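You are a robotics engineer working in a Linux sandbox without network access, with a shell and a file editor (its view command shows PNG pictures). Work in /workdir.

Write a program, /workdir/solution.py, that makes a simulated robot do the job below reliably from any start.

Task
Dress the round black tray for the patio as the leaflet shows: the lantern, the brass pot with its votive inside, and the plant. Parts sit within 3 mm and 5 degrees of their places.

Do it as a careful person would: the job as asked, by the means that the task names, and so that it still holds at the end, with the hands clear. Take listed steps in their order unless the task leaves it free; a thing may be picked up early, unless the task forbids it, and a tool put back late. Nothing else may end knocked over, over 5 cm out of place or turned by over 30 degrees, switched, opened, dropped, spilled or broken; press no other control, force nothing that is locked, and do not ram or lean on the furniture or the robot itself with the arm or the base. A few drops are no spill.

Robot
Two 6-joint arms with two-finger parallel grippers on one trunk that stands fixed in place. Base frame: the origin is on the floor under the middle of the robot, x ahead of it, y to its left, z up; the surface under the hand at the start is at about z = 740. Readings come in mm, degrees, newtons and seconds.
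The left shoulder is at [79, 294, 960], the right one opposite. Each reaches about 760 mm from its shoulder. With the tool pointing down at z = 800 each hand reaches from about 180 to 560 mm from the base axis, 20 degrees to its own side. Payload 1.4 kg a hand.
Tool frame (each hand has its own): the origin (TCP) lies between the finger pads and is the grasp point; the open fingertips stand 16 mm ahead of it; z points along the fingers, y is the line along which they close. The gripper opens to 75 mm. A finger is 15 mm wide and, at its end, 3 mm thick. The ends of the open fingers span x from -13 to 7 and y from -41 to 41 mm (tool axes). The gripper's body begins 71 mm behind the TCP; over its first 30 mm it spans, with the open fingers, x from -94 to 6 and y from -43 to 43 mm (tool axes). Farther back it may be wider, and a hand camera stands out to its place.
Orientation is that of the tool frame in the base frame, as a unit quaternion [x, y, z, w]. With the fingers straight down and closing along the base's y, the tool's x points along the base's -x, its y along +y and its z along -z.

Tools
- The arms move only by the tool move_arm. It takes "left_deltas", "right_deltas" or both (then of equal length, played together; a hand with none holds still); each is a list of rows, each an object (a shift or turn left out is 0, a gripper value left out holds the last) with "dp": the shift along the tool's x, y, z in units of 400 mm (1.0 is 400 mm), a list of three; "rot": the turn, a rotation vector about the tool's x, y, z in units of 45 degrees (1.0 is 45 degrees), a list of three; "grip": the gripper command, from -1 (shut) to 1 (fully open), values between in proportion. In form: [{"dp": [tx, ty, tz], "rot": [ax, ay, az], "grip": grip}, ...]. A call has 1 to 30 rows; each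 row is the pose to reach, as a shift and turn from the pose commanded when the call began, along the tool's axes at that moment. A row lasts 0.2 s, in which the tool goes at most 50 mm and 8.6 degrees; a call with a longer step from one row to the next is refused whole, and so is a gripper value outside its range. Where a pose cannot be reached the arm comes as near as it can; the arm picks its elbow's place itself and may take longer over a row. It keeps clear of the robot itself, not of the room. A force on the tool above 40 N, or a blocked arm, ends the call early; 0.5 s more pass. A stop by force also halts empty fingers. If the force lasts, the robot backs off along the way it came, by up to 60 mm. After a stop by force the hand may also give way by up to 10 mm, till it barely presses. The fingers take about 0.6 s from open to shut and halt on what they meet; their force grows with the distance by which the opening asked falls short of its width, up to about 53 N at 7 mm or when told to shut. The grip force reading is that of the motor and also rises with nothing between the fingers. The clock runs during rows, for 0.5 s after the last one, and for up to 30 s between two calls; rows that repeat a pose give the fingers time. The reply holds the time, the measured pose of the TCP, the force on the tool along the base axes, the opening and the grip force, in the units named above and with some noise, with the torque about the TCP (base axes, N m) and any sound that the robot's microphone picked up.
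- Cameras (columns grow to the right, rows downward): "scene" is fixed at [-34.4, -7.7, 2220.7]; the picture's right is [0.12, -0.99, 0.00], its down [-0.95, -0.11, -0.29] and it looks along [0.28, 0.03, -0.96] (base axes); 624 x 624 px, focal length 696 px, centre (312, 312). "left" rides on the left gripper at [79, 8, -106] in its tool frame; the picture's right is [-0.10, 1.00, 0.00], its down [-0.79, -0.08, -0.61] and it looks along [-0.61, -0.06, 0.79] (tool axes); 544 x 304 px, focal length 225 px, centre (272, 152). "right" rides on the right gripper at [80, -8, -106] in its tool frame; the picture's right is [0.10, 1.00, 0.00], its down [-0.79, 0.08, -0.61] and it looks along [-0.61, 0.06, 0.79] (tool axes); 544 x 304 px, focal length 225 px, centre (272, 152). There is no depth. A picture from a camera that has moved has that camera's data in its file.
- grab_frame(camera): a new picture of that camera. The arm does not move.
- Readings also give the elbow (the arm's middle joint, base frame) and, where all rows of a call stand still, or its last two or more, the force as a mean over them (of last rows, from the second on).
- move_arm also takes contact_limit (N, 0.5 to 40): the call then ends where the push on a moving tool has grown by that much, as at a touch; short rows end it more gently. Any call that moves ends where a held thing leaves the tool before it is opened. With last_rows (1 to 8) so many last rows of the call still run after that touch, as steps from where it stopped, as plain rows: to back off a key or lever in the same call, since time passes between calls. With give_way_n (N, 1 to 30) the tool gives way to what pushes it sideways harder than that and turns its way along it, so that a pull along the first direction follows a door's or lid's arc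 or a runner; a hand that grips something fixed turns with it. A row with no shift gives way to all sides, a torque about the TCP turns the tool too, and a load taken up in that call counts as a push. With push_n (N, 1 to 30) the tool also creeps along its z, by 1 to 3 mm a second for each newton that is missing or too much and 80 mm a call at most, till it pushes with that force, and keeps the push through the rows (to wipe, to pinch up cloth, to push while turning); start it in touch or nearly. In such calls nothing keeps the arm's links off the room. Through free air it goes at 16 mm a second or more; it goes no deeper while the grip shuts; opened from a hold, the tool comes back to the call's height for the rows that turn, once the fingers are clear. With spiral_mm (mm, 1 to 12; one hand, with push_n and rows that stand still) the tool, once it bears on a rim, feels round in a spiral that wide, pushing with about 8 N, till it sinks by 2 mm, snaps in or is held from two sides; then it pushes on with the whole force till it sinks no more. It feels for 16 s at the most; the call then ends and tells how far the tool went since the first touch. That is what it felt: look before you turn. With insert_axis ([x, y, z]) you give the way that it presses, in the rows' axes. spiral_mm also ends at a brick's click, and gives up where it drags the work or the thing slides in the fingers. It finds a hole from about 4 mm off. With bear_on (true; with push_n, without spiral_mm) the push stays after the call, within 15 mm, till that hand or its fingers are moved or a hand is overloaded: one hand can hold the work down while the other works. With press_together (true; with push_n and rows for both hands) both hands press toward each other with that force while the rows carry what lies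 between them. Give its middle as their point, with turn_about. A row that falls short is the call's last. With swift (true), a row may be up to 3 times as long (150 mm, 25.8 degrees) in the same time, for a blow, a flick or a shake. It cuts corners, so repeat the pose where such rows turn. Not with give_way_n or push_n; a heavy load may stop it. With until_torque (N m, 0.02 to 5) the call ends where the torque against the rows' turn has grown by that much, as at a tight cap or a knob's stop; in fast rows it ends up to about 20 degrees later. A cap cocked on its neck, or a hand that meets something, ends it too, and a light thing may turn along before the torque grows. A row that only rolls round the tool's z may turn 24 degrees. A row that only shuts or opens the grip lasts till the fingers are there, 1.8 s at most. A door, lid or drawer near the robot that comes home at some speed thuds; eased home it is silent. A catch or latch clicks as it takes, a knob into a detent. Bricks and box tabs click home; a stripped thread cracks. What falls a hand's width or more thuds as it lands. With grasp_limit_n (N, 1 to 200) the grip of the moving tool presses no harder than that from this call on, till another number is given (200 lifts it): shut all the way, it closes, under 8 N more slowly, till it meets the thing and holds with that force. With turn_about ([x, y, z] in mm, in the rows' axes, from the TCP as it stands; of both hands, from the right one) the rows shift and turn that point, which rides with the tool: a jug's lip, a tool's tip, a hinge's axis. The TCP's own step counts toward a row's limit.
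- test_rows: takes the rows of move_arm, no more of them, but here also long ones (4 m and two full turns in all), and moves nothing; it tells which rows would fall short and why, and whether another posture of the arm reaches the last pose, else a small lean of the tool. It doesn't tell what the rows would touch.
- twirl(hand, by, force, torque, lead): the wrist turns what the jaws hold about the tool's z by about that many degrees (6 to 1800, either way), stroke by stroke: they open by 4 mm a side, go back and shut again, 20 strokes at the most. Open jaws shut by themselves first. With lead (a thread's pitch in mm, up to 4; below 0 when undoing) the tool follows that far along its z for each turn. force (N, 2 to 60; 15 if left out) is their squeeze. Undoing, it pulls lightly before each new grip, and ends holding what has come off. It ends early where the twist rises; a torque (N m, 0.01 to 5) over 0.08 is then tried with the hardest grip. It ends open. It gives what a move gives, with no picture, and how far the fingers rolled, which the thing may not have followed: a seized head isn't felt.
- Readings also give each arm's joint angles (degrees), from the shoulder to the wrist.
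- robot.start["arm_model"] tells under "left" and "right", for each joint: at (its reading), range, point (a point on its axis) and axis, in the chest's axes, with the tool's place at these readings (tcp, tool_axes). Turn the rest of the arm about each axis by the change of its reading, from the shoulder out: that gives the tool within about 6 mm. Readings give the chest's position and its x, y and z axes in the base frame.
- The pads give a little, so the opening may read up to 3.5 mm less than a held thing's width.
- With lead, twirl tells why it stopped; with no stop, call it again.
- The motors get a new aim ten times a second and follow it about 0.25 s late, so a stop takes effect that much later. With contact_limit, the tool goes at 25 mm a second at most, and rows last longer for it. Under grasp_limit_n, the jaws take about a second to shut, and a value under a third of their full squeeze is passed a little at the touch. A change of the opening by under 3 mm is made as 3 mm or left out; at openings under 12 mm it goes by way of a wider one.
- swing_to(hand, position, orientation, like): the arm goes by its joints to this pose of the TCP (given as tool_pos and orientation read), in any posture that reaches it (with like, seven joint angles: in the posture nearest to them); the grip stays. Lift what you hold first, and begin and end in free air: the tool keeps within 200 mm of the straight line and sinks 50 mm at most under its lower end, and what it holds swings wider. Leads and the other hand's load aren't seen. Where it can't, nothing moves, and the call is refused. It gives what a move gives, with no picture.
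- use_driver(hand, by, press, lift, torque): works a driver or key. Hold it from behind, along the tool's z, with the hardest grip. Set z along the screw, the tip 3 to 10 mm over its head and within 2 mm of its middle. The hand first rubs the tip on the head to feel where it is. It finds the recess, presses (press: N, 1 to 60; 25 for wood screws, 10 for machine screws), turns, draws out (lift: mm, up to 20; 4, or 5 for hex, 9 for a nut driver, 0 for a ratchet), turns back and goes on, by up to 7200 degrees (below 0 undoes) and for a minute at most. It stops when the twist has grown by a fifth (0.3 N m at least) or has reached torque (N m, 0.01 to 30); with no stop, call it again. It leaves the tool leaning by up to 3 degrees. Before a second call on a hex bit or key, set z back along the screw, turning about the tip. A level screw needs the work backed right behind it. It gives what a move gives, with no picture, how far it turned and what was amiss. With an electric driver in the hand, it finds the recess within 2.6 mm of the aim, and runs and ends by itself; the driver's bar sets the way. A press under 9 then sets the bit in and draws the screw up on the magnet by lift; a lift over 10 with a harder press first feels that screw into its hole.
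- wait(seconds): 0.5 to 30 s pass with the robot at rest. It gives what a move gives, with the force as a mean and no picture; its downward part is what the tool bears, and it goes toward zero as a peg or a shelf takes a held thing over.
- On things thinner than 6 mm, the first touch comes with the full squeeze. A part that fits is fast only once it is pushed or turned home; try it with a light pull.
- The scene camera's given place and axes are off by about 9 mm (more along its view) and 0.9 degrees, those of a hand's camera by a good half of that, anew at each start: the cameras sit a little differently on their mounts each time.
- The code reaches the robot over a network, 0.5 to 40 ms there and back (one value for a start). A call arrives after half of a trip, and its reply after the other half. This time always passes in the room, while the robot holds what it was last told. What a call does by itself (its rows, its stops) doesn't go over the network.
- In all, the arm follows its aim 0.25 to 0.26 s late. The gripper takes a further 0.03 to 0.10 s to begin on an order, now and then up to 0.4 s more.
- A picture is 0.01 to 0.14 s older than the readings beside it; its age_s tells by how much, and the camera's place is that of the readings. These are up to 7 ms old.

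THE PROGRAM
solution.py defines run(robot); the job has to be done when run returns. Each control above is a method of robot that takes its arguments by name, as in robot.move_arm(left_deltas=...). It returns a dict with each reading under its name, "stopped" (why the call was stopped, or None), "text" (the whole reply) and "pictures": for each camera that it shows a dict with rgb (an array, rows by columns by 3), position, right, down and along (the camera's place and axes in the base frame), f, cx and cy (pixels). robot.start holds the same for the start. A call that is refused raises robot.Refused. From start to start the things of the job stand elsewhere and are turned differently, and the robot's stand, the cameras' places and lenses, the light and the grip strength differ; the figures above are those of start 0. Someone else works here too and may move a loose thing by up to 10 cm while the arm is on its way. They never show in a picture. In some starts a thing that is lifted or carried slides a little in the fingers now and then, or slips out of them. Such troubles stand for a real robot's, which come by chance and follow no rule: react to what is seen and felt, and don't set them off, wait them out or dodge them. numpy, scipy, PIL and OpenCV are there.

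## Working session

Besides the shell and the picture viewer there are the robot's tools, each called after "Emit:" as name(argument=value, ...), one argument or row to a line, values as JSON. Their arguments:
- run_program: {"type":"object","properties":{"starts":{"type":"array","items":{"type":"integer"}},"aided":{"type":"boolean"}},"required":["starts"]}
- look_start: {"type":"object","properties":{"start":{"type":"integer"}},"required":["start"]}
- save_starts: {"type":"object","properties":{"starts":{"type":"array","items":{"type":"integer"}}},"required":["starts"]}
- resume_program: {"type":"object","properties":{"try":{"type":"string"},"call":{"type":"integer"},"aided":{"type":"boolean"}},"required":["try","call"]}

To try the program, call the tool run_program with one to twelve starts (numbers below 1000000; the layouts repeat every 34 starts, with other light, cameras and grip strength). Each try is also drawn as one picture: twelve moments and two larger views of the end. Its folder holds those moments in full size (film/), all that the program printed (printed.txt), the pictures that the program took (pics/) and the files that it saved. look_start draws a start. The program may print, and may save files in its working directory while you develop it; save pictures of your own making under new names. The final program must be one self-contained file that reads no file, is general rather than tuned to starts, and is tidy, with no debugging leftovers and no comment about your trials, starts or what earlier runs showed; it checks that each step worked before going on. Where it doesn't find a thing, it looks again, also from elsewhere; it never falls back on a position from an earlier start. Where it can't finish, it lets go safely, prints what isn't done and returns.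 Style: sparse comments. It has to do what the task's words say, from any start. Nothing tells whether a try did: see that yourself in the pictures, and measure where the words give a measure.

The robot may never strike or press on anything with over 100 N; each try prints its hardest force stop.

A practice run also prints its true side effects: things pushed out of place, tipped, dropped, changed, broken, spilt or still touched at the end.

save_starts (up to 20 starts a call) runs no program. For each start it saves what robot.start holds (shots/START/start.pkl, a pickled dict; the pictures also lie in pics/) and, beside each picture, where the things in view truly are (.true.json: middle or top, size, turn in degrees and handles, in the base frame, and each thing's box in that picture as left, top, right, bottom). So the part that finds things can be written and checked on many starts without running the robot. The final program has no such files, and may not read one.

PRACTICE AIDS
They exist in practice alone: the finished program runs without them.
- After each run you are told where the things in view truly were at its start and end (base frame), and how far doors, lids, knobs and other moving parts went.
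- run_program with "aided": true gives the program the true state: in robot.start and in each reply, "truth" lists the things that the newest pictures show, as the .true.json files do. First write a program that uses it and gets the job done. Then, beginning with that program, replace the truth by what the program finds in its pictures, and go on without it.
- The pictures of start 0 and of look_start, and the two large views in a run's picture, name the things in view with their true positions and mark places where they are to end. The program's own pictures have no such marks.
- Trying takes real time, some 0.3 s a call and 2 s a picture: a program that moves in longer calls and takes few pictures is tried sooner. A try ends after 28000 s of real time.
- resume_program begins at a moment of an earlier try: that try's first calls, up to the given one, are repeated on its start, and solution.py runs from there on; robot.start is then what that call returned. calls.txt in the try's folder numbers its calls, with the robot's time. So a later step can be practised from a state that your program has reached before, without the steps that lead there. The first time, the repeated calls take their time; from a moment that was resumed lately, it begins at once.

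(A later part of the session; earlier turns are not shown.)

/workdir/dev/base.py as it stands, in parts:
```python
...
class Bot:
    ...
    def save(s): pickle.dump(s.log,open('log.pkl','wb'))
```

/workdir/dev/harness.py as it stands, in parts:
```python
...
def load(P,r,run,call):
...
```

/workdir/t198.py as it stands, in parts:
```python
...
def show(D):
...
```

```bash
cd /workdir && sed -n 905,937p runs/059_start503/log.txt | cut -c1-190; sed -n 1,400p runs/059_start503/calls.txt | tail -0; awk 'NR>=406 && NR<=424' runs/059_start503/calls.txt | cut -c1-220; echo; grep -nE "TROUBLE|placed sprig" runs/056_start503/log.txt | cut -c1-120 | head; grep -n "def glide" -A32 src/c_arm.py
```

```text
[404] turned 2.63
    [405] play r 6 q [ 47.93   1.65 159.78 -49.42 -45.    16.8 ] err [ 0.1  -0.06 -0.21  0.37 -0.13 -0.01] way [-1  1  1 -1  1  1]
[406] look 179 left plar:97/96 sprg:16/75 tray:43/67 land:135/68 leat:36/100 potd:21/100 lane:50/100 slee:82/49
[406]      | planter true [ 346 -150  794] t0 y-90 err [ 6.6 -0.1 -0.6] t0.1 | sprig true [ 370 -124  873] t0 y75 err [ 7.3 -1.1 -1.6] t0.2
[406] over sprig [ 0.17  0.32 13.42] 0.15
    [407] play r 8 q [ 50.02  10.43 163.29 -66.49 -48.28  13.9 ] err [ 0.04 -0.13 -0.12 -0.29 -0.53 -0.04] way [ 1  1  1 -1 -1 -1]
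[407] release 50
    [409] play r 10 q [ 55.58  -3.7  164.62 -44.49 -52.31  21.5 ] err [ 0.09 -0.26  0.25  0.93 -0.39  0.12] way [ 1 -1 -1  1 -1  1]
[411] look 180 right leat:26/81 land:59/41 slee:60/52
[411]      | planter true [ 346 -150  794] t0 y-90 err [ 6.6 -0.1 -0.6] t0.1
    [412] play r 6 q [ 53.06  -0.8  163.52 -48.2  -49.62  19.39] err [ 0.24  0.47  0.13 -0.63 -0.3  -0.1 ] way [-1  1 -1 -1  1 -1]
[413] look 181 right leat:23/87 land:61/18 slee:61/51
[413]      | planter true [ 346 -150  794] t0 y-90 err [ 6.6 -0.1 -0.6] t0.1
[413] nudge -3.5 [-4.14  0.58 -1.05]
    [414] play r 5 q [ 52.43  -1.11 163.05 -46.62 -48.78  19.31] err [ 0.29  0.08 -0.06  0.96  0.02  0.23] way [-1 -1 -1  1  1 -1]
[415] look 182 right leat:22/95 land:61/20 slee:61/52
[415]      | planter true [ 346 -150  794] t0 y-90 err [ 6.6 -0.1 -0.6] t0.1
[415] nudge -1.1 [-2.59 -0.03 -2.42]
    [416] play r 5 q [ 51.89  -1.43 162.99 -47.61 -48.21  18.8 ] err [ 0.14  0.02  0.21 -0.15  0.25 -0.05] way [-1 -1 -1 -1  1 -1]
[417] look 183 right leat:21/95 land:62/16 slee:60/53
[417]      | planter true [ 346 -150  794] t0 y-90 err [ 6.6 -0.1 -0.6] t0.1
[417] nudge -0.2 [0.07 0.69 1.26]
[419] CUT right None ['right hand out of reach, approached as far as the arm can']
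[419] TROUBLE Trouble('the right arm was stopped')
    [419] go left 1 [ 142.57  518.72 1035.1 ] [72. -5. 95. 80.  0.  0.]
    [420] play l 30 q [71.87 -5.17 95.22 79.69  0.08  0.09] err [-0.13 -0.17  0.22 -0.31  0.08  0.09] way [ 1  1 -1  1  1  1]
    [420] go right 2 [331.49 -93.94 973.89] [ 53.91  11.58  99.57  66.99 -20.24 -73.18]
    [422] play r 39 q [ 53.68  11.23  99.91  67.19 -20.3  -73.2 ] err [-0.24 -0.35  0.34  0.21 -0.06 -0.02] way [ 1 -1  1 -1 -1 -1]
[423] look 184 right plar:222/100 tray:127/97 leat:31/100 land:138/90 potd:91/73 lane:40/100 slee:41/56 pott:17/71
[423]      | planter true [ 346 -150  794] t0 y-90 err [ 6.6 -0.1 -0.6] t0.1
[423] leafy [0.79 0.93 0.36 0.93]
[423] placed sprig
[423] choose sprig None inf pitch None
406 739.2 s grab_frame
407 741.5 s move_arm
408 743.3 s move_arm
409 745.8 s move_arm
410 747.5 s move_arm
411 747.5 s grab_frame
412 749.3 s move_arm
413 749.4 s grab_frame
414 751.0 s move_arm
415 751.0 s grab_frame
416 752.7 s move_arm
417 752.7 s grab_frame
418 754.2 s move_arm
419 755.9 s move_arm
420 762.5 s move_arm
421 769.2 s move_arm
422 771.5 s move_arm
423 771.5 s grab_frame
424 776.0 s move_arm

321:[115] TROUBLE Trouble('the pot is not in its place')
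998:[453] TROUBLE Trouble('the right arm was stopped')
1006:[457] placed sprig
1121:[518] placed sprig
1276:[600] placed sprig
1376:[642] TROUBLE Trouble('the sprig has turned in the fingers')
1379:[643] TROUBLE in recovery the right arm was stopped
1382:[644] TROUBLE in recovery the right arm was stopped
1711:[804] TROUBLE Trouble('the sprig has turned in the fingers')
1974:[923] TROUBLE Trouble('the sprig has turned in the fingers')
235:    def glide(self, goal, speed=2.5, touching=False):
236-        """A slow straight move that ends as exactly at a tool pose as the joints allow."""
237-        start, end = self.tool(), self.solve(goal, self.lash)
238-        end = self.solve(goal, np.clip(self.lash + (end - self.q) / (.2 * RAD), -1, 1))
239-        step = gap(goal, start)
240-        f = np.linspace(0, 1, int(np.clip(max(norm(step[:3]), 200 * norm(step[3:])) / speed, 3, 26)) + 1)[:, None]
241-        path = self.solve(nudged(start, f * step))
242-        if not np.isfinite(path).all() or not within(end, -2 * RAD):
243-            raise Trouble(f'the {self.name} arm cannot reach that far')
244-        self.play((path + (1 - f) * (self.q - path[0]) + f * (end - path[-1]))[1:], touching=touching)
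245-
246-    def grips(self):
247-        return self.hold.least < self.width < self.hold.width + 9
248-
249-    def grip(self, opening, newtons=200):
250-        """Sets the fingers, with the joints relaxed to the middle of their friction."""
251-        rest = self.q + Friction.terms(np.zeros(6), *self.torques(self.q)) @ self.friction.x * RAD
252-        done = self.send(np.linspace(self.command, rest, 3)[[1, 2, 2, 2, 2, 2]], opening, grasp_limit_n=newtons)
253-        for _ in range(8 * (opening == 0)):
254-            before = self.width
255-            done = done and self.send(np.array([rest] * 3))
256-            if before - self.width < .4:
257-                break
258-        self.moved(self.reading(self.reply))
259-        if not done:
260-            raise Trouble(f'the {self.name} hand was stopped')
```

```bash
cd /workdir && grep -n "def approaches" -B2 -A42 src/*.py | cut -d- -f3- | cut -c1-170; grep -n "def send" -A34 src/c_arm.py
```

```text
        return pose(R, spot) @ inverse(arm.held.T)

src/g_hands.py:256:    def approaches(self, arm, seat):
        """Tool poses for setting the held thing down, the best first."""
        tools, cost = self.seat_cost(arm, arm.held, seat, inverse(arm.held.T))
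        cost += .1 * np.nan_to_num(abs(arm.solve(tools) - arm.q)[:, 5])
        if arm.held is self.planter and seat.leeway < 5:
            cost[np.arange(len(cost)) % 9 > 0] = np.inf
        if not np.isfinite(cost).any():
            raise Trouble(f'the {arm.held.name} cannot be brought to its place')
        return tools[np.argsort(cost)[:np.isfinite(cost).sum()]]

    def second_opinion(self, arm, seat, bearings=(None,)):
        """Has the other hand look at the held part from the side. False if it finds no place to look from."""
        thing, watcher, seen = arm.held, self.other(arm), False
        for bearing in bearings:
            try:
                self.view_from(watcher, thing.spot() + [0, 0, 5], 190 + thing.shape.height / 2, 55,
                               bearing=bearing, row=80, through=[thing, *self.stack(seat)])
            except Trouble:
                continue
            self.check_load(arm, 1.5 * (not seen), 2 * (not seen), seat.host, eye=watcher)
            seat.miss(thing)  # dbg
            seen = True
        return seen

    def lower(self, arm, seat):
        """Brings the held part down on its seat, again and again until it sits right.

        The aim learns from misses: in the air (drift), on the seat's rim (shy) and inside it (lead).
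        The other hand watches the foot of the tall sleeve all the way.
        """
        thing, tool, watcher, watched = arm.held, self.approaches(arm, seat)[0], self.other(arm), False
        drift, shy, lead = np.zeros((3, 3))

        def move(height):
            above = thing.spot()[Z] - seat.spot()[Z]
            touching = min(height, above) < seat.depth + 1.5
            if touching and height > max(above, seat.depth):
                arm.glide(shift(z=height + 3 - above) @ arm.tool(), touching=True)
            spot = seat.target() - drift - (shy if height > 0 else lead)
            arm.glide(self.aim(arm, tool, spot + [0, 0, height]), touching=height < seat.depth + 1.5)
            for other in self.stack(seat) if touching else ():
                other.loosen((.8, .8, 0))
            self.check_load(arm, .2, .5, seat.host)
168:    def send(self, commands, opening=None, **limits):
169-        """Plays joint commands, one to a row. False if the robot cut them short."""
170-        if opening is not None:
171-            self.opening = opening
172-        commands = np.clip(commands, LOW - 2.2 * RAD, HIGH + 2.2 * RAD)
173-        for first in range(0, len(commands), 30):
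174-            part = commands[first:first + 30]
175-            steps = inverse(chain(self.shoulder, self.command)[0]) @ chain(self.shoulder, part)[0]
176-            turns = Rotation.from_matrix(steps[:, :3, :3]).as_rotvec() / (45 * RAD)
177-            rows = [{'dp': (T[:3, 3] / 400).tolist(), 'rot': w.tolist(), 'grip': 2 * self.opening / OPEN - 1}
178-                    for T, w in zip(steps, turns)]
179-            try:
180-                self.reply = self.job.robot.move_arm(**{self.name + '_deltas': rows}, **limits)
181-            except self.job.robot.Refused as refusal:
182-                raise Trouble(f'a move of the {self.name} arm was refused') from refusal
183-            self.command, self.width = part[-1], self.reply[self.name + '_width']
184-            idle = self.job.other(self)
185-            idle.moved(idle.reading(self.reply))  # it may creep
186-            short = any('out of reach' in key for key in self.reply)
187-            if short or self.reply['stopped']:
188-                dbg('CUT', self.name, self.reply['stopped'], [k for k in self.reply if 'reach' in k])
189-                for arm in self.job.arms if self.reply['stopped'] else [self]:
190-                    arm.command = arm.reading(self.reply)
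191-                    arm.friction.expect_offset(arm.twists())
192-                return False
193-        return True
194-
195-    def play(self, path, opening=None, touching=False, hold=1):
196-        """Follows joint readings, one to a row, with the commands leading by the friction."""
197-        path = np.vstack([self.q, path])
198-        steps = np.diff(path, axis=0)
199-        way = np.sign(steps) * (abs(steps).sum(0) > .08 * RAD)
200-        way = np.vstack([way[:1], way])
201-        for k in range(1, len(way)):
202-            way[k] = np.where(abs(steps[k - 1]) > .003 * RAD, way[k], way[k - 1])
```

Emit:
run_program(
  starts=[662,663,664,665,666,667,668,669,670,671],
)

```text
start 662: the program ran to its end; ended at 1283 s after 691 calls; force stops 0; side effects: none; picture: runs/060_start662/film.png
truly, at the start (base frame, mm): round tray middle [445.0, 45.0, 750.0], turned -90.0 degrees; lantern base middle [358.0, 301.0, 754.0], turned -80.0 degrees; battery candle middle [493.0, 256.0, 785.0], turned -51.0 degrees; lattice sleeve middle [643.0, 416.0, 815.0], turned -31.0 degrees; lantern lid middle [336.0, 447.0, 761.0], turned -7.0 degrees; brass pot middle [331.0, -191.0, 771.0], turned -92.0 degrees; scented votive middle [490.0, 343.0, 762.0], turned -117.0 degrees; pot lid middle [340.0, -366.0, 762.0], turned -3.0 degrees; round planter middle [499.0, -214.0, 789.0], turned -96.0 degrees; boxwood sprig middle [525.0, -385.0, 803.0], turned -29.0 degrees; boxwood sprig middle [653.0, -201.0, 762.0], turned -143.0 degrees; boxwood sprig middle [629.0, -466.0, 762.0], turned -89.0 degrees; boxwood sprig middle [649.0, -317.0, 762.0], turned 53.0 degrees; time plate middle [420.0, 695.0, 758.0], turned -90.0 degrees; sprig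 block middle [510.0, -360.0, 760.0], turned -90.0 degrees; day plate middle [485.0, 670.0, 758.0], turned -90.0 degrees
truly, at the end (base frame, mm): round tray middle [445.0, 45.0, 750.0], turned -90.0 degrees; lantern base middle [515.0, 93.0, 759.0], turned -110.0 degrees; lattice sleeve middle [514.0, 92.0, 827.0], turned -50.0 degrees; lantern lid middle [515.0, 93.0, 916.0], turned -57.0 degrees; brass pot middle [369.0, 81.0, 776.0], turned -59.0 degrees; pot lid middle [368.0, 81.0, 822.0], turned 59.0 degrees; round planter middle [453.0, -39.0, 794.0], turned -90.0 degrees; boxwood sprig middle [478.0, -63.0, 858.0], turned -53.0 degrees; boxwood sprig middle [478.0, -14.0, 858.0], turned 144.0 degrees; boxwood sprig middle [429.0, -63.0, 858.0], turned 115.0 degrees; boxwood sprig middle [429.0, -14.0, 858.0], turned 127.0 degrees; face panel middle [380.0, -620.0, 756.0], turned -90.0 degrees; panel rest middle [380.0, -620.0, 746.0], turned -90.0 degrees; time plate middle [420.0, 695.0, 758.0], turned -90.0 degrees
The tray is dressed.

start 663: the program ran to its end; ended at 1254 s after 699 calls; force stops 0; side effects: none; picture: runs/060_start663/film.png
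truly, at the start (base frame, mm): round tray middle [362.0, 92.0, 750.0], turned 2.0 degrees; lantern base middle [285.0, 334.0, 754.0], turned -90.0 degrees; battery candle middle [468.0, 586.0, 785.0], turned 78.0 degrees; lattice sleeve middle [491.0, 465.0, 815.0], turned 18.0 degrees; lantern lid middle [291.0, 482.0, 761.0], turned -76.0 degrees; brass pot middle [233.0, -153.0, 771.0], turned -94.0 degrees; scented votive middle [393.0, 323.0, 762.0], turned -91.0 degrees; pot lid middle [252.0, -383.0, 762.0], turned -54.0 degrees; round planter middle [405.0, -160.0, 789.0], turned -90.0 degrees; boxwood sprig middle [304.0, -263.0, 762.0], turned -71.0 degrees; boxwood sprig middle [558.0, -167.0, 762.0], turned -112.0 degrees; boxwood sprig middle [474.0, -402.0, 762.0], turned -91.0 degrees; boxwood sprig middle [548.0, -307.0, 762.0], turned -168.0 degrees; face panel middle [280.0, -570.0, 756.0], turned -90.0 degrees; panel rest middle [280.0, -570.0, 746.0], turned -90.0 degrees; sprig block middle [410.0, -310.0, 760.0], turned -90.0 degrees
truly, at the end (base frame, mm): round tray middle [362.0, 92.0, 750.0], turned 2.0 degrees; lantern base middle [432.0, 140.0, 759.0], turned -120.0 degrees; lattice sleeve middle [432.0, 140.0, 827.0], turned -26.0 degrees; lantern lid middle [430.0, 141.0, 916.0], turned -137.0 degrees; brass pot middle [285.0, 128.0, 776.0], turned -55.0 degrees; pot lid middle [285.0, 128.0, 822.0], turned 57.0 degrees; round planter middle [369.0, 7.0, 794.0], turned -90.0 degrees; boxwood sprig middle [394.0, -17.0, 858.0], turned 178.0 degrees; boxwood sprig middle [345.0, 31.0, 858.0], turned 115.0 degrees; boxwood sprig middle [345.0, -17.0, 858.0], turned 114.0 degrees; boxwood sprig middle [391.0, 29.0, 858.0], turned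 152.0 degrees; face panel middle [280.0, -570.0, 756.0], turned -90.0 degrees; panel rest middle [280.0, -570.0, 746.0], turned -90.0 degrees; time plate middle [320.0, 745.0, 758.0], turned -90.0 degrees; letterbox hatch middle [420.0, -570.0, 753.0], turned -90.0 degrees; day plate middle [385.0, 720.0, 758.0], turned -90.0 degrees
The tray is dressed.

start 664: the program ran to its end; ended at 1358 s after 736 calls; force stops 0; side effects: none; picture: runs/060_start664/film.png
truly, at the start (base frame, mm): round tray middle [434.0, 48.0, 750.0], turned -179.0 degrees; lantern base middle [312.0, 295.0, 754.0], turned -93.0 degrees; battery candle middle [488.0, 313.0, 785.0], turned 87.0 degrees; lattice sleeve middle [526.0, 473.0, 815.0], turned 143.0 degrees; lantern lid middle [293.0, 465.0, 761.0], turned -9.0 degrees; brass pot middle [293.0, -237.0, 771.0], turned 178.0 degrees; scented votive middle [587.0, 313.0, 762.0], turned -59.0 degrees; pot lid middle [330.0, -366.0, 762.0], turned -179.0 degrees; round planter middle [439.0, -212.0, 789.0], turned -11.0 degrees; boxwood sprig middle [336.0, -465.0, 762.0], turned -62.0 degrees; boxwood sprig middle [429.0, -453.0, 762.0], turned 46.0 degrees; boxwood sprig middle [591.0, -205.0, 762.0], turned -177.0 degrees; boxwood sprig middle [587.0, -332.0, 763.0], turned -65.0 degrees; face panel middle [330.0, -620.0, 756.0], turned -90.0 degrees; panel rest middle [330.0, -620.0, 746.0], turned -90.0 degrees; sprig block middle [460.0, -360.0, 760.0], turned -90.0 degrees
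truly, at the end (base frame, mm): round tray middle [434.0, 48.0, 750.0], turned -179.0 degrees; lantern base middle [505.0, 97.0, 759.0], turned -113.0 degrees; lattice sleeve middle [505.0, 97.0, 827.0], turned 96.0 degrees; lantern lid middle [504.0, 96.0, 916.0], turned -69.0 degrees; brass pot middle [357.0, 84.0, 776.0], turned -163.0 degrees; pot lid middle [358.0, 84.0, 822.0], turned -101.0 degrees; round planter middle [442.0, -36.0, 794.0], turned 0.0 degrees; boxwood sprig middle [467.0, -60.0, 858.0], turned 175.0 degrees; boxwood sprig middle [419.0, -59.0, 858.0], turned 115.0 degrees; boxwood sprig middle [468.0, -11.0, 858.0], turned 165.0 degrees; boxwood sprig middle [419.0, -11.0, 858.0], turned 93.0 degrees; face panel middle [330.0, -620.0, 756.0], turned -90.0 degrees; panel rest middle [330.0, -620.0, 746.0], turned -90.0 degrees; time plate middle [370.0, 695.0, 758.0], turned -90.0 degrees; day plate middle [435.0, 670.0, 758.0], turned -90.0 degrees
The tray is dressed.

start 665: the program ran to its end; ended at 1806 s after 1064 calls; force stops 0; side effects: none; picture: runs/060_start665/film.png
truly, at the start (base frame, mm): round tray middle [376.0, 137.0, 750.0], turned -88.0 degrees; lantern base middle [227.0, 402.0, 754.0], turned -90.0 degrees; battery candle middle [364.0, 399.0, 785.0], turned 84.0 degrees; lattice sleeve middle [416.0, 578.0, 815.0], turned 101.0 degrees; lantern lid middle [233.0, 547.0, 761.0], turned 87.0 degrees; brass pot middle [226.0, -106.0, 771.0], turned -89.0 degrees; scented votive middle [444.0, 401.0, 762.0], turned -76.0 degrees; pot lid middle [251.0, -259.0, 762.0], turned -99.0 degrees; round planter middle [405.0, -110.0, 789.0], turned -90.0 degrees; boxwood sprig middle [531.0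, -283.0, 763.0], turned -30.0 degrees; boxwood sprig middle [438.0, -219.0, 815.0], turned -94.0 degrees; boxwood sprig middle [624.0, -121.0, 762.0], turned 125.0 degrees; boxwood sprig middle [434.0, -372.0, 763.0], turned -86.0 degrees; face panel middle [280.0, -520.0, 756.0], turned -90.0 degrees; panel rest middle [280.0, -520.0, 746.0], turned -90.0 degrees; letterbox hatch middle [420.0, -520.0, 753.0], turned -90.0 degrees
truly, at the end (base frame, mm): round tray middle [376.0, 137.0, 750.0], turned -88.0 degrees; lantern base middle [447.0, 185.0, 759.0], turned -157.0 degrees; battery candle middle [446.0, 185.0, 797.0], turned 52.0 degrees; lattice sleeve middle [447.0, 186.0, 827.0], turned 47.0 degrees; lantern lid middle [446.0, 185.0, 916.0], turned 7.0 degrees; pot lid middle [297.0, 173.0, 822.0], turned -22.0 degrees; round planter middle [383.0, 53.0, 794.0], turned -90.0 degrees; boxwood sprig middle [408.0, 78.0, 858.0], turned 97.0 degrees; boxwood sprig middle [358.0, 27.0, 858.0], turned -52.0 degrees; boxwood sprig middle [359.0, 78.0, 858.0], turned 102.0 degrees; boxwood sprig middle [410.0, 29.0, 858.0], turned 114.0 degrees; face panel middle [280.0, -520.0, 756.0], turned -90.0 degrees; panel rest middle [280.0, -520.0, 746.0], turned -90.0 degrees; letterbox hatch middle [420.0, -520.0, 753.0], turned -90.0 degrees; time plate middle [320.0, 795.0, 758.0], turned -90.0 degrees; day plate middle [385.0, 770.0, 758.0], turned -90.0 degrees
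The tray is dressed.

start 666: the program ran to its end; ended at 1351 s after 748 calls; force stops 0; side effects: none; picture: runs/060_start666/film.png
truly, at the start (base frame, mm): round tray middle [362.0, -13.0, 750.0], turned -90.0 degrees; lantern base middle [286.0, 244.0, 754.0], turned -87.0 degrees; battery candle middle [425.0, 198.0, 785.0], turned 170.0 degrees; lattice sleeve middle [529.0, 418.0, 815.0], turned -29.0 degrees; lantern lid middle [249.0, 397.0, 761.0], turned 59.0 degrees; brass pot middle [265.0, -280.0, 771.0], turned 16.0 degrees; scented votive middle [499.0, 267.0, 762.0], turned 146.0 degrees; pot lid middle [227.0, -450.0, 762.0], turned 77.0 degrees; round planter middle [405.0, -260.0, 789.0], turned -90.0 degrees; boxwood sprig middle [354.0, -507.0, 763.0], turned -58.0 degrees; boxwood sprig middle [502.0, -205.0, 762.0], turned 170.0 degrees; boxwood sprig middle [628.0, -366.0, 762.0], turned 22.0 degrees; boxwood sprig middle [550.0, -493.0, 762.0], turned -90.0 degrees; sprig block middle [410.0, -410.0, 760.0], turned -90.0 degrees; tray leaflet middle [677.0, 6.0, 873.0], turned -84.0 degrees
truly, at the end (base frame, mm): round tray middle [362.0, -13.0, 750.0], turned -90.0 degrees; lantern base middle [433.0, 36.0, 759.0], turned -86.0 degrees; battery candle middle [433.0, 36.0, 797.0], turned 150.0 degrees; lattice sleeve middle [433.0, 36.0, 827.0], turned -78.0 degrees; lantern lid middle [432.0, 36.0, 916.0], turned -49.0 degrees; brass pot middle [286.0, 22.0, 776.0], turned 57.0 degrees; pot lid middle [285.0, 23.0, 822.0], turned -141.0 degrees; round planter middle [369.0, -96.0, 794.0], turned -91.0 degrees; boxwood sprig middle [396.0, -121.0, 858.0], turned 129.0 degrees; boxwood sprig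 middle [395.0, -72.0, 858.0], turned 161.0 degrees; boxwood sprig middle [345.0, -120.0, 858.0], turned 115.0 degrees; boxwood sprig middle [348.0, -69.0, 858.0], turned 94.0 degrees; face panel middle [280.0, -670.0, 756.0], turned -90.0 degrees; time plate middle [320.0, 645.0, 758.0], turned -90.0 degrees; panel rest middle [280.0, -670.0, 746.0], turned -90.0 degrees; day plate middle [385.0, 620.0, 758.0], turned -90.0 degrees
The tray is dressed.

start 667: the program ran to its end; ended at 1262 s after 687 calls; force stops 0; side effects: none; picture: runs/060_start667/film.png
truly, at the start (base frame, mm): round tray middle [445.0, 45.0, 750.0], turned -90.0 degrees; lantern base middle [379.0, 303.0, 754.0], turned -88.0 degrees; battery candle middle [532.0, 360.0, 785.0], turned -88.0 degrees; lattice sleeve middle [512.0, 475.0, 815.0], turned -81.0 degrees; lantern lid middle [359.0, 450.0, 761.0], turned -163.0 degrees; brass pot middle [343.0, -228.0, 771.0], turned 6.0 degrees; scented votive middle [663.0, 330.0, 762.0], turned 42.0 degrees; pot lid middle [310.0, -430.0, 762.0], turned 174.0 degrees; round planter middle [479.0, -211.0, 789.0], turned -94.0 degrees; boxwood sprig middle [464.0, -445.0, 762.0], turned 51.0 degrees; boxwood sprig middle [700.0, -225.0, 762.0], turned -14.0 degrees; boxwood sprig middle [753.0, -401.0, 763.0], turned 26.0 degrees; boxwood sprig middle [670.0, -452.0, 762.0], turned 16.0 degrees; face panel middle [380.0, -620.0, 756.0], turned -90.0 degrees; panel rest middle [380.0, -620.0, 746.0], turned -90.0 degrees; sprig block middle [510.0, -360.0, 760.0], turned -90.0 degrees
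truly, at the end (base frame, mm): round tray middle [445.0, 45.0, 750.0], turned -90.0 degrees; lantern base middle [515.0, 93.0, 759.0], turned -118.0 degrees; lattice sleeve middle [515.0, 94.0, 827.0], turned -78.0 degrees; lantern lid middle [514.0, 93.0, 916.0], turned 146.0 degrees; pot lid middle [368.0, 80.0, 822.0], turned -105.0 degrees; round planter middle [453.0, -40.0, 794.0], turned -90.0 degrees; boxwood sprig middle [429.0, -15.0, 858.0], turned 89.0 degrees; boxwood sprig middle [478.0, -15.0, 858.0], turned 111.0 degrees; boxwood sprig middle [429.0, -64.0, 858.0], turned -25.0 degrees; boxwood sprig middle [479.0, -64.0, 858.0], turned -5.0 degrees; face panel middle [380.0, -620.0, 756.0], turned -90.0 degrees; panel rest middle [380.0, -620.0, 746.0], turned -90.0 degrees; time plate middle [420.0, 695.0, 758.0], turned -90.0 degrees
The tray is dressed.

start 668: the program ran to its end; ended at 1256 s after 691 calls; force stops 0; side effects: none; picture: runs/060_start668/film.png
truly, at the start (base frame, mm): round tray middle [395.0, 95.0, 750.0], turned -90.0 degrees; lantern base middle [282.0, 351.0, 754.0], turned 0.0 degrees; battery candle middle [408.0, 333.0, 785.0], turned 130.0 degrees; lattice sleeve middle [529.0, 444.0, 815.0], turned 2.0 degrees; lantern lid middle [304.0, 525.0, 761.0], turned -101.0 degrees; brass pot middle [269.0, -139.0, 771.0], turned 175.0 degrees; scented votive middle [538.0, 335.0, 762.0], turned -165.0 degrees; pot lid middle [286.0, -390.0, 762.0], turned 85.0 degrees; round planter middle [459.0, -160.0, 789.0], turned 70.0 degrees; boxwood sprig middle [281.0, -273.0, 762.0], turned 97.0 degrees; boxwood sprig middle [672.0, -179.0, 762.0], turned -113.0 degrees; boxwood sprig middle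 [446.0, -416.0, 762.0], turned -95.0 degrees; boxwood sprig middle [641.0, -351.0, 762.0], turned 98.0 degrees; face panel middle [330.0, -570.0, 756.0], turned -90.0 degrees; panel rest middle [330.0, -570.0, 746.0], turned -90.0 degrees; letterbox hatch middle [470.0, -570.0, 753.0], turned -90.0 degrees
truly, at the end (base frame, mm): round tray middle [395.0, 95.0, 750.0], turned -90.0 degrees; lantern base middle [465.0, 143.0, 759.0], turned -89.0 degrees; lattice sleeve middle [465.0, 143.0, 827.0], turned -30.0 degrees; lantern lid middle [464.0, 143.0, 916.0], turned -172.0 degrees; brass pot middle [318.0, 132.0, 776.0], turned -153.0 degrees; pot lid middle [318.0, 131.0, 822.0], turned 175.0 degrees; round planter middle [402.0, 10.0, 794.0], turned 90.0 degrees; boxwood sprig middle [427.0, 35.0, 858.0], turned 142.0 degrees; boxwood sprig middle [377.0, -15.0, 858.0], turned 114.0 degrees; boxwood sprig middle [427.0, -14.0, 858.0], turned 137.0 degrees; boxwood sprig middle [378.0, 35.0, 858.0], turned 125.0 degrees; face panel middle [330.0, -570.0, 756.0], turned -90.0 degrees; panel rest middle [330.0, -570.0, 746.0], turned -90.0 degrees; time plate middle [370.0, 745.0, 758.0], turned -90.0 degrees; day plate middle [435.0, 720.0, 758.0], turned -90.0 degrees
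The tray is dressed.

start 669: the program ran to its end; ended at 1601 s after 919 calls; force stops 0; side effects: none; picture: runs/060_start669/film.png
truly, at the start (base frame, mm): round tray middle [463.0, 62.0, 750.0], turned -90.0 degrees; lantern base middle [364.0, 303.0, 754.0], turned -86.0 degrees; battery candle middle [544.0, 335.0, 785.0], turned -178.0 degrees; lattice sleeve middle [526.0, 452.0, 815.0], turned 117.0 degrees; lantern lid middle [373.0, 442.0, 761.0], turned -84.0 degrees; brass pot middle [341.0, -204.0, 771.0], turned -105.0 degrees; scented votive middle [474.0, 274.0, 762.0], turned 45.0 degrees; pot lid middle [325.0, -348.0, 762.0], turned -95.0 degrees; round planter middle [496.0, -187.0, 789.0], turned -93.0 degrees; boxwood sprig middle [466.0, -466.0, 762.0], turned 83.0 degrees; boxwood sprig middle [782.0, -289.0, 763.0], turned 43.0 degrees; boxwood sprig middle [354.0, -462.0, 762.0], turned -47.0 degrees; boxwood sprig middle [591.0, -344.0, 762.0], turned 169.0 degrees; face panel middle [380.0, -620.0, 756.0], turned -90.0 degrees; panel rest middle [380.0, -620.0, 746.0], turned -90.0 degrees; sprig block middle [506.0, -347.0, 760.0], turned -107.0 degrees
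truly, at the end (base frame, mm): round tray middle [463.0, 62.0, 750.0], turned -90.0 degrees; lantern base middle [533.0, 110.0, 759.0], turned -106.0 degrees; battery candle middle [533.0, 111.0, 797.0], turned 104.0 degrees; lattice sleeve middle [533.0, 110.0, 827.0], turned 84.0 degrees; lantern lid middle [533.0, 110.0, 916.0], turned -124.0 degrees; brass pot middle [387.0, 98.0, 776.0], turned -67.0 degrees; pot lid middle [386.0, 99.0, 822.0], turned -34.0 degrees; round planter middle [472.0, -22.0, 794.0], turned -90.0 degrees; boxwood sprig middle [496.0, -46.0, 858.0], turned -146.0 degrees; boxwood sprig middle [450.0, -45.0, 858.0], turned -94.0 degrees; boxwood sprig middle [497.0, 3.0, 858.0], turned 135.0 degrees; boxwood sprig middle [448.0, 2.0, 858.0], turned 90.0 degrees; face panel middle [380.0, -620.0, 756.0], turned -90.0 degrees; panel rest middle [380.0, -620.0, 746.0], turned -90.0 degrees; time plate middle [420.0, 695.0, 758.0], turned -90.0 degrees
The tray is dressed.

start 670: the program ran to its end; ended at 1344 s after 744 calls; force stops 0; side effects: none; picture: runs/060_start670/film.png
truly, at the start (base frame, mm): round tray middle [384.0, 57.0, 750.0], turned -89.0 degrees; lantern base middle [249.0, 302.0, 754.0], turned -83.0 degrees; battery candle middle [475.0, 307.0, 785.0], turned -160.0 degrees; lattice sleeve middle [602.0, 412.0, 815.0], turned -157.0 degrees; lantern lid middle [253.0, 459.0, 761.0], turned -157.0 degrees; brass pot middle [215.0, -229.0, 771.0], turned -91.0 degrees; scented votive middle [401.0, 430.0, 762.0], turned -127.0 degrees; pot lid middle [250.0, -401.0, 762.0], turned 45.0 degrees; round planter middle [495.0, -202.0, 789.0], turned -90.0 degrees; boxwood sprig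 middle [392.0, -274.0, 762.0], turned -94.0 degrees; boxwood sprig middle [641.0, -327.0, 762.0], turned -54.0 degrees; boxwood sprig middle [379.0, -463.0, 762.0], turned -106.0 degrees; boxwood sprig middle [386.0, -193.0, 762.0], turned 35.0 degrees; sprig block middle [410.0, -360.0, 760.0], turned -90.0 degrees; letterbox hatch middle [420.0, -620.0, 753.0], turned -90.0 degrees; tray leaflet middle [699.0, 102.0, 873.0], turned -89.0 degrees
truly, at the end (base frame, mm): round tray middle [384.0, 57.0, 750.0], turned -89.0 degrees; lantern base middle [454.0, 105.0, 759.0], turned -163.0 degrees; battery candle middle [453.0, 105.0, 797.0], turned 172.0 degrees; lattice sleeve middle [454.0, 105.0, 827.0], turned 164.0 degrees; lantern lid middle [454.0, 105.0, 916.0], turned 120.0 degrees; brass pot middle [307.0, 94.0, 776.0], turned -57.0 degrees; pot lid middle [308.0, 92.0, 822.0], turned -165.0 degrees; round planter middle [393.0, -28.0, 794.0], turned -90.0 degrees; boxwood sprig middle [369.0, -3.0, 858.0], turned 98.0 degrees; boxwood sprig middle [417.0, -52.0, 858.0], turned 144.0 degrees; boxwood sprig middle [369.0, -52.0, 858.0], turned 116.0 degrees; boxwood sprig middle [418.0, -3.0, 858.0], turned 153.0 degrees; face panel middle [280.0, -620.0, 756.0], turned -90.0 degrees; panel rest middle [280.0, -620.0, 746.0], turned -90.0 degrees; time plate middle [320.0, 695.0, 758.0], turned -90.0 degrees; day plate middle [385.0, 670.0, 758.0], turned -90.0 degrees
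The tray is dressed.

start 671: the program ran to its end; ended at 1341 s after 728 calls; force stops 0; side effects: none; picture: runs/060_start671/film.png
truly, at the start (base frame, mm): round tray middle [324.0, -47.0, 750.0], turned -88.0 degrees; lantern base middle [245.0, 200.0, 754.0], turned -90.0 degrees; battery candle middle [499.0, 273.0, 785.0], turned 74.0 degrees; lattice sleeve middle [385.0, 223.0, 815.0], turned 11.0 degrees; lantern lid middle [238.0, 359.0, 761.0], turned -81.0 degrees; brass pot middle [250.0, -309.0, 771.0], turned 163.0 degrees; scented votive middle [509.0, 378.0, 762.0], turned -113.0 degrees; pot lid middle [244.0, -523.0, 762.0], turned -31.0 degrees; round planter middle [398.0, -311.0, 789.0], turned -91.0 degrees; boxwood sprig middle [509.0, -538.0, 762.0], turned 91.0 degrees; boxwood sprig middle [601.0, -423.0, 762.0], turned -64.0 degrees; boxwood sprig middle [389.0, -559.0, 762.0], turned 44.0 degrees; boxwood sprig middle [507.0, -294.0, 762.0], turned -129.0 degrees; sprig block middle [410.0, -460.0, 760.0], turned -90.0 degrees; face panel middle [280.0, -720.0, 756.0], turned -90.0 degrees; panel rest middle [280.0, -720.0, 746.0], turned -90.0 degrees
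truly, at the end (base frame, mm): round tray middle [324.0, -47.0, 750.0], turned -88.0 degrees; lantern base middle [395.0, 2.0, 759.0], turned -50.0 degrees; battery candle middle [396.0, 1.0, 797.0], turned 45.0 degrees; lattice sleeve middle [395.0, 1.0, 827.0], turned -15.0 degrees; lantern lid middle [394.0, 1.0, 916.0], turned 159.0 degrees; brass pot middle [249.0, -11.0, 776.0], turned -165.0 degrees; pot lid middle [248.0, -12.0, 822.0], turned 89.0 degrees; round planter middle [316.0, -128.0, 794.0], turned -72.0 degrees; boxwood sprig middle [330.0, -95.0, 858.0], turned 126.0 degrees; boxwood sprig middle [616.0, -449.0, 762.0], turned -86.0 degrees; boxwood sprig middle [249.0, -290.0, 763.0], turned 11.0 degrees; boxwood sprig middle [348.0, -141.0, 858.0], turned 180.0 degrees; face panel middle [280.0, -720.0, 756.0], turned -90.0 degrees; sprig block middle [410.0, -460.0, 760.0], turned -90.0 degrees; panel rest middle [280.0, -720.0, 746.0], turned -90.0 degrees; day plate middle [385.0, 570.0, 758.0], turned -90.0 degrees
Stopped: the sprig has turned in the fingers.
Not in place: sprig, sprig.
```

```bash
cd /workdir && cat > t205.py <<'E'
import t198
t198.show({
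662:dict(tray=(445,45),base=(515,93),sleeve=(514,92),llid=(515,93),pot=(369,81),plid=(368,81),planter=(453,-39,-90),s=[(478,-63),(478,-14),(429,-63),(429,-14)]),
663:dict(tray=(362,92),base=(432,140),sleeve=(432,140),llid=(430,141),pot=(285,128),plid=(285,128),planter=(369,7,-90),s=[(394,-17),(345,31),(345,-17),(391,29)]),
664:dict(tray=(434,48),base=(505,97),sleeve=(505,97),llid=(504,96),pot=(357,84),plid=(358,84),planter=(442,-36,0),s=[(467,-60),(419,-59),(468,-11),(419,-11)]),
665:dict(tray=(376,137),base=(447,185),candle=(446,185),sleeve=(447,186),llid=(446,185),plid=(297,173),planter=(383,53,-90),s=[(408,78),(358,27),(359,78),(410,29)]),
666:dict(tray=(362,-13),base=(433,36),candle=(433,36),sleeve=(433,36),llid=(432,36),pot=(286,22),plid=(285,23),planter=(369,-96,-91),s=[(396,-121),(395,-72),(345,-120),(348,-69)]),
667:dict(tray=(445,45),base=(515,93),sleeve=(515,94),llid=(514,93),plid=(368,80),planter=(453,-40,-90),s=[(429,-15),(478,-15),(429,-64),(479,-64)]),
668:dict(tray=(395,95),base=(465,143),sleeve=(465,143),llid=(464,143),pot=(318,132),plid=(318,131),planter=(402,10,90),s=[(427,35),(377,-15),(427,-14),(378,35)]),
669:dict(tray=(463,62),base=(533,110),candle=(533,111),sleeve=(533,110),llid=(533,110),pot=(387,98),plid=(386,99),planter=(472,-22,-90),s=[(496,-46),(450,-45),(497,3),(448,2)]),
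670:dict(tray=(384,57),base=(454,105),candle=(453,105),sleeve=(454,105),llid=(454,105),pot=(307,94),plid=(308,92),planter=(393,-28,-90),s=[(369,-3),(417,-52),(369,-52),(418,-3)]),
671:dict(tray=(324,-47),base=(395,2),candle=(396,1),sleeve=(395,1),llid=(394,1),pot=(249,-11),plid=(248,-12),planter=(316,-128,-72),s=[(330,-95),(348,-141)]),
})
E
python t205.py
```

```text
662 planter 0.8 pot 0.7 plid 0.4 base 0.3 sleeve 1.6 llid 0.3 | sprigs vs planter [0.7 0.7 0.7 0.7] vs tray [1.4 1.4 1.4 1.4]
663 planter 0.8 pot 0.4 plid 0.4 base 0.3 sleeve 0.3 llid 2.0 | sprigs vs planter [0.7 0.7 0.7 3.5] vs tray [0.3 0.8 0.3 4.3]
664 planter 0.8 pot 0.4 plid 0.7 base 1.3 sleeve 1.3 llid 0.3 | sprigs vs planter [0.7 2.1 1.6 1.6] vs tray [1.4 2.8 2.2 2.2]
665 planter 1.0 plid 2.3 base 1.1 candle 0.3 sleeve 1.3 llid 0.3 | sprigs vs planter [0.7 1.6 0.7 2.5] vs tray [1.2 1.4 1.2 2.2]
666 planter 1.8 pot 1.1 plid 0.4 base 1.3 candle 1.3 sleeve 1.3 llid 0.7 | sprigs vs planter [2.9 1.1 0.9 3.7] vs tray [2.2 1.4 2.2 5. ]
667 planter 0.4 plid 0.9 base 0.3 sleeve 0.7 llid 0.9 | sprigs vs planter [0.7 0.7 0.7 1.6] vs tray [0.8 0.8 0.8 1.8]
668 planter 0.8 pot 1.2 plid 0.4 base 0.3 sleeve 0.3 llid 0.9 | sprigs vs planter [0.7 0.7 0.7 0.7] vs tray [0.3 1.4 0.3 0.3]
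669 planter 1.5 pot 0.7 plid 1.2 base 0.3 candle 0.7 sleeve 0.3 llid 0.3 | sprigs vs planter [0.7 2.9 0.7 0.7] vs tray [1.4 4.4 2.2 1.8]
670 planter 1.3 pot 1.2 plid 1.1 base 0.3 candle 0.9 sleeve 0.3 llid 0.3 | sprigs vs planter [0.7 0.7 0.7 0.7] vs tray [1.8 0.8 1.8 1.8]
671 planter 16.1 pot 1.7 plid 1.1 base 1.3 candle 2.1 sleeve 1.1 llid 0.3 | sprigs vs planter [2.7 3. ] vs tray [25.9 17.3]
```

View /workdir/runs/060_start671/film.png

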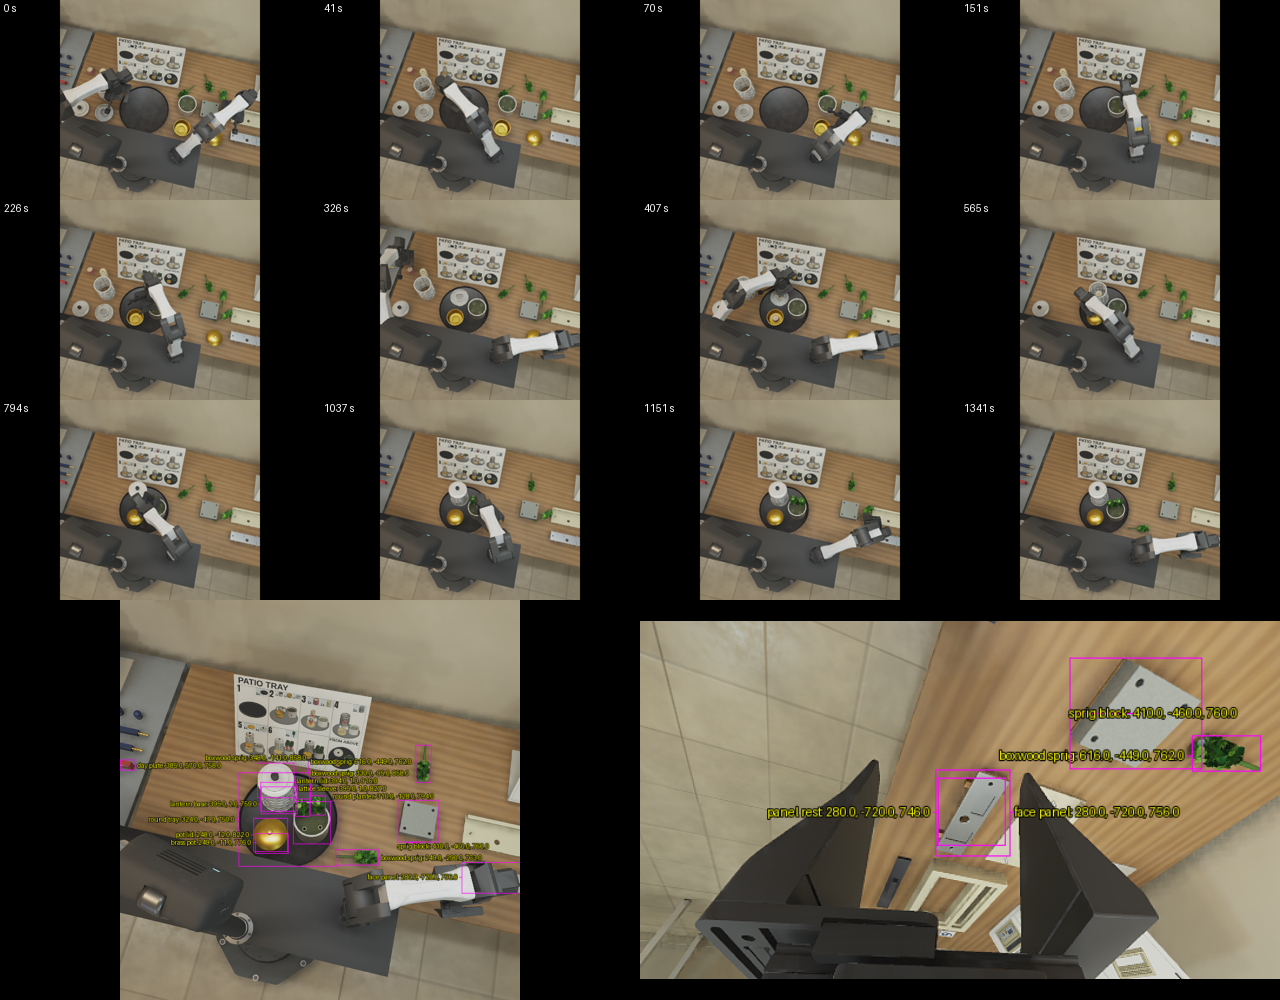

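```bash
cd /workdir && stat -c '%y %n' runs/060_start*/film.png | cut -c12-19,36-; diff tmp/solution_057.py tmp/solution_060.py | cut -c1-170; python - <<'E'
import glob,json,numpy as np
from PIL import Image,ImageDraw
fs=sorted(glob.glob('runs/060_start671/pics/*.json'),key=lambda f:int(f.split('/')[-1].split('_')[0]))
out=[]
for f in fs:
    n=int(f.split('/')[-1].split('_')[0])
    if n<380 or 'scene' in f: continue
    j=json.load(open(f));d=np.array([332,-132,850])-j['position'];z=d@j['along']
    u=np.array([j['cx']+j['f']*(d@j['right'])/z,j['cy']+j['f']*(d@j['down'])/z])
    if 40<z<330 and 0<u[0]<544 and 0<u[1]<330: out.append((n,f))
print(len(fs),len(out))
out=out[:: max(1,len(out)//48)][:56]
s=Image.new('RGB',(272*7,152*8))
for k,(n,f) in enumerate(out):
    im=Image.open(f[:-4]+'png').convert('RGB').resize((272,152));ImageDraw.Draw(im).text((2,2),f.split('/')[-1][:-5],fill=(255,255,0));s.paste(im,(k%7*272,k//7*152))
s.save('tmp/sheet.png')
E
```

```text
00:00:00 runs/060_start662/film.png
00:00:00 runs/060_start663/film.png
00:00:00 runs/060_start664/film.png
00:00:00 runs/060_start665/film.png
00:00:00 runs/060_start666/film.png
00:00:00 runs/060_start667/film.png
00:00:00 runs/060_start668/film.png
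00:00:00 runs/060_start669/film.png
00:00:00 runs/060_start670/film.png
00:00:00 runs/060_start671/film.png
2036c2036,2043
<         for allowed in (1.9, 2.1, 2.3) if self.leafy(view, sprig) else ():
---
>         if self.leafy(view, sprig):
>             self.straighten(arm, sprig, seat, grasp)
>         return view
> 
>     def straighten(self, arm, sprig, seat, grasp):
>         """Sets a planted sprig anew while it leans too far. One that has fallen back toward the hand is nudged further."""
>         further = 0
>         for allowed in 1.9, 2.1, 2.3, 2.5, 2.5:
2037a2045,2046
>             if lean is None:
>                 return
2040,2041c2049,2052
<             if norm(off_hole) < 1 or max(norm(off_hole), norm(off_plan)) < allowed:
<                 break
---
>             forward = off_hole @ unit(grasp[:2, 2])
>             if norm(off_hole) < 1 or max(norm(off_hole), norm(off_plan)) < allowed - .5 * (forward < 0):
>                 return
>             further = np.clip(further + .45 * (.7 - forward), -1, 3)
2043,2044c2054
<             self.leave_upright(arm, seat, grasp)
<         return view
---
>             self.leave_upright(arm, seat, grasp, further)
2046c2056
<     def leave_upright(self, arm, seat, grasp):
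---
>     def leave_upright(self, arm, seat, grasp, further=0.):
2052c2062
<             return pose(grasp[:3, :3], seat.spot() + [0, 0, 108] + (depth - 16.7) * ahead) @ shift(*-FINGERTIP)
---
>             return pose(grasp[:3, :3], seat.spot() + [0, 0, 108] + (depth + further - 16.5) * ahead) @ shift(*-FINGERTIP)
2074c2084
<         """How a planted sprig leans, by the edges of its stem as seen from two sides."""
---
>         """How a planted sprig leans, by the edges of its stem as seen from two sides, if there is room for that."""
2082c2092
<             raise Trouble('the stem cannot be seen from two sides')
---
>             return None
309 56
```

View /workdir/tmp/sheet.png

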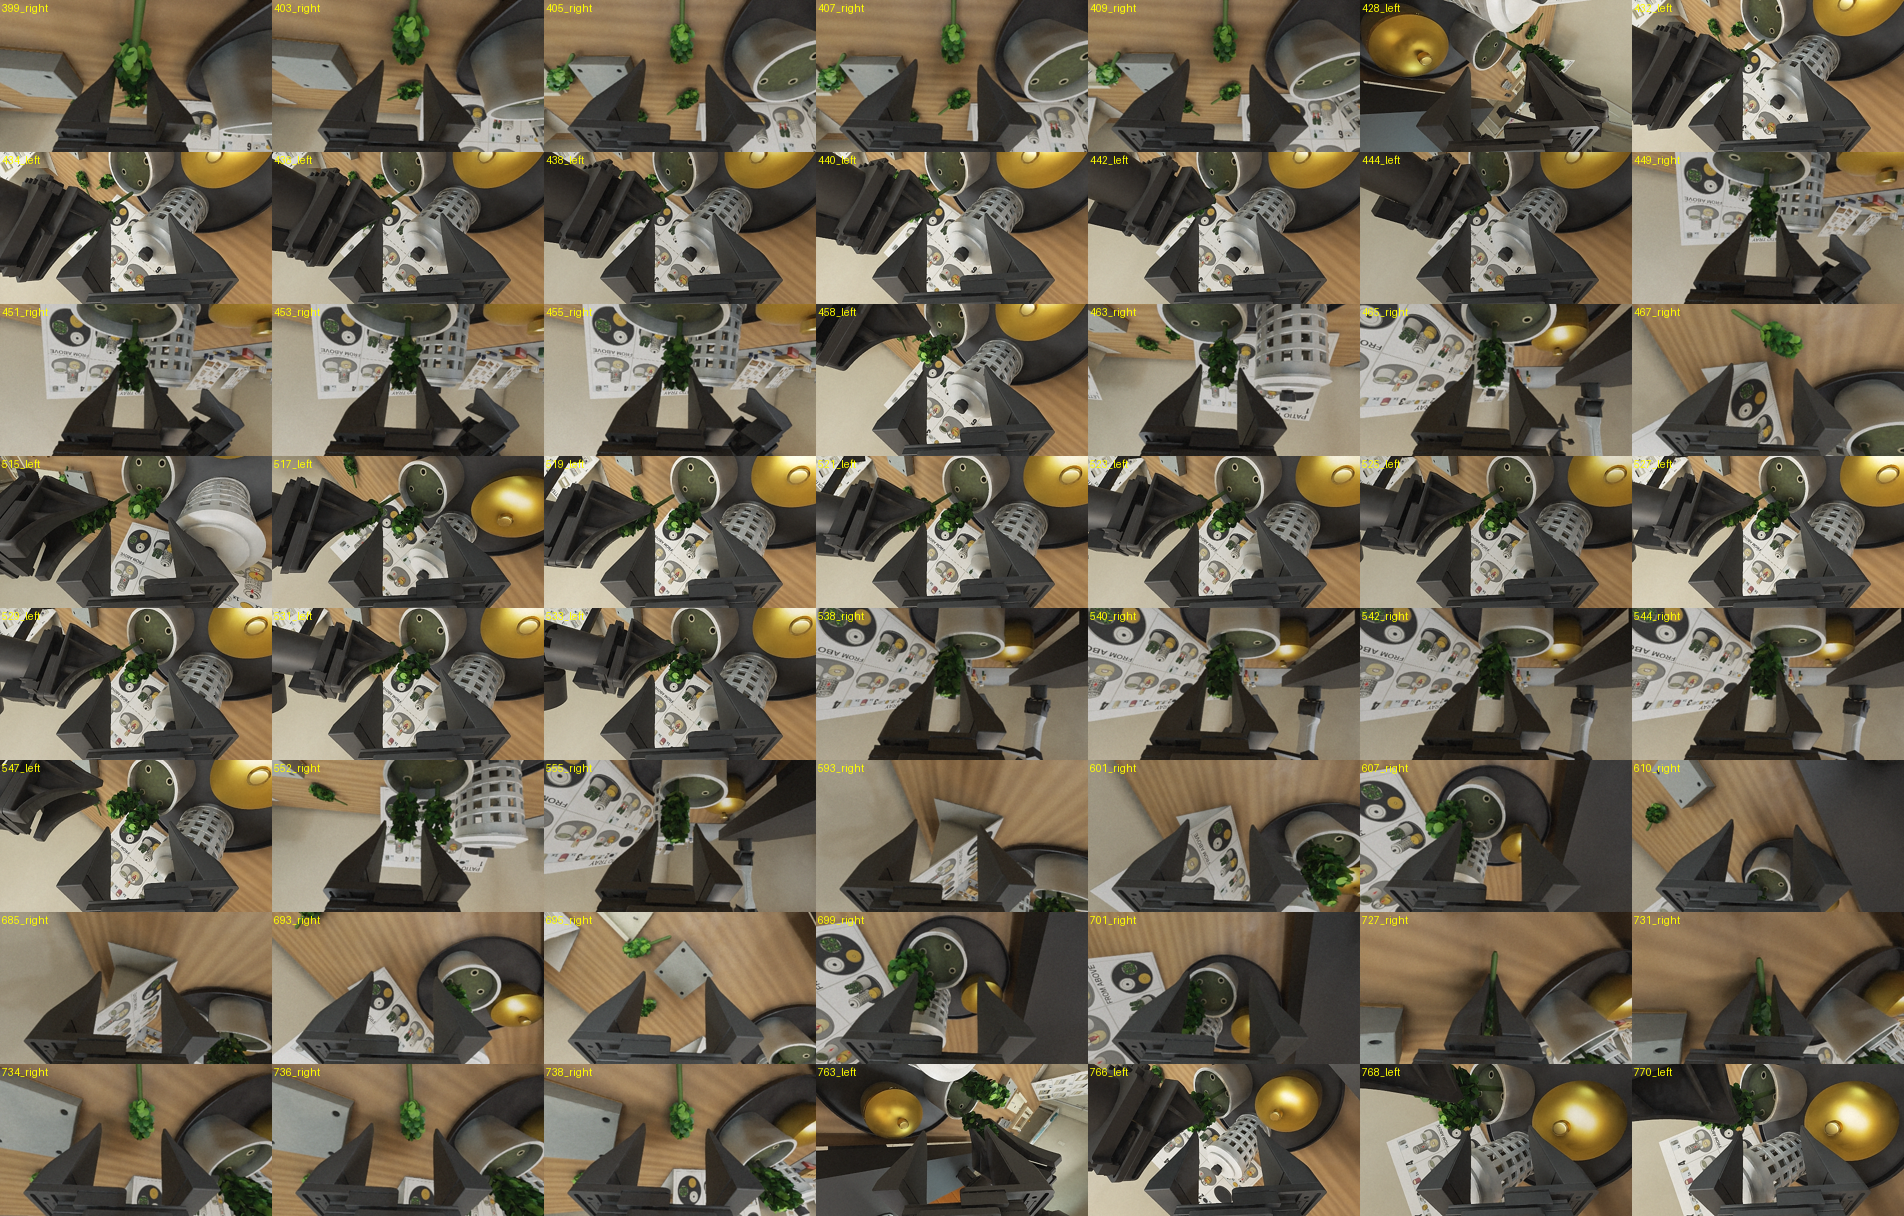

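```bash
cd /workdir && cmp solution.py tmp/solution_060.py && echo same && grep -cE "dbg|open\(|pickle|truth" solution.py
```

```text
same
0
```

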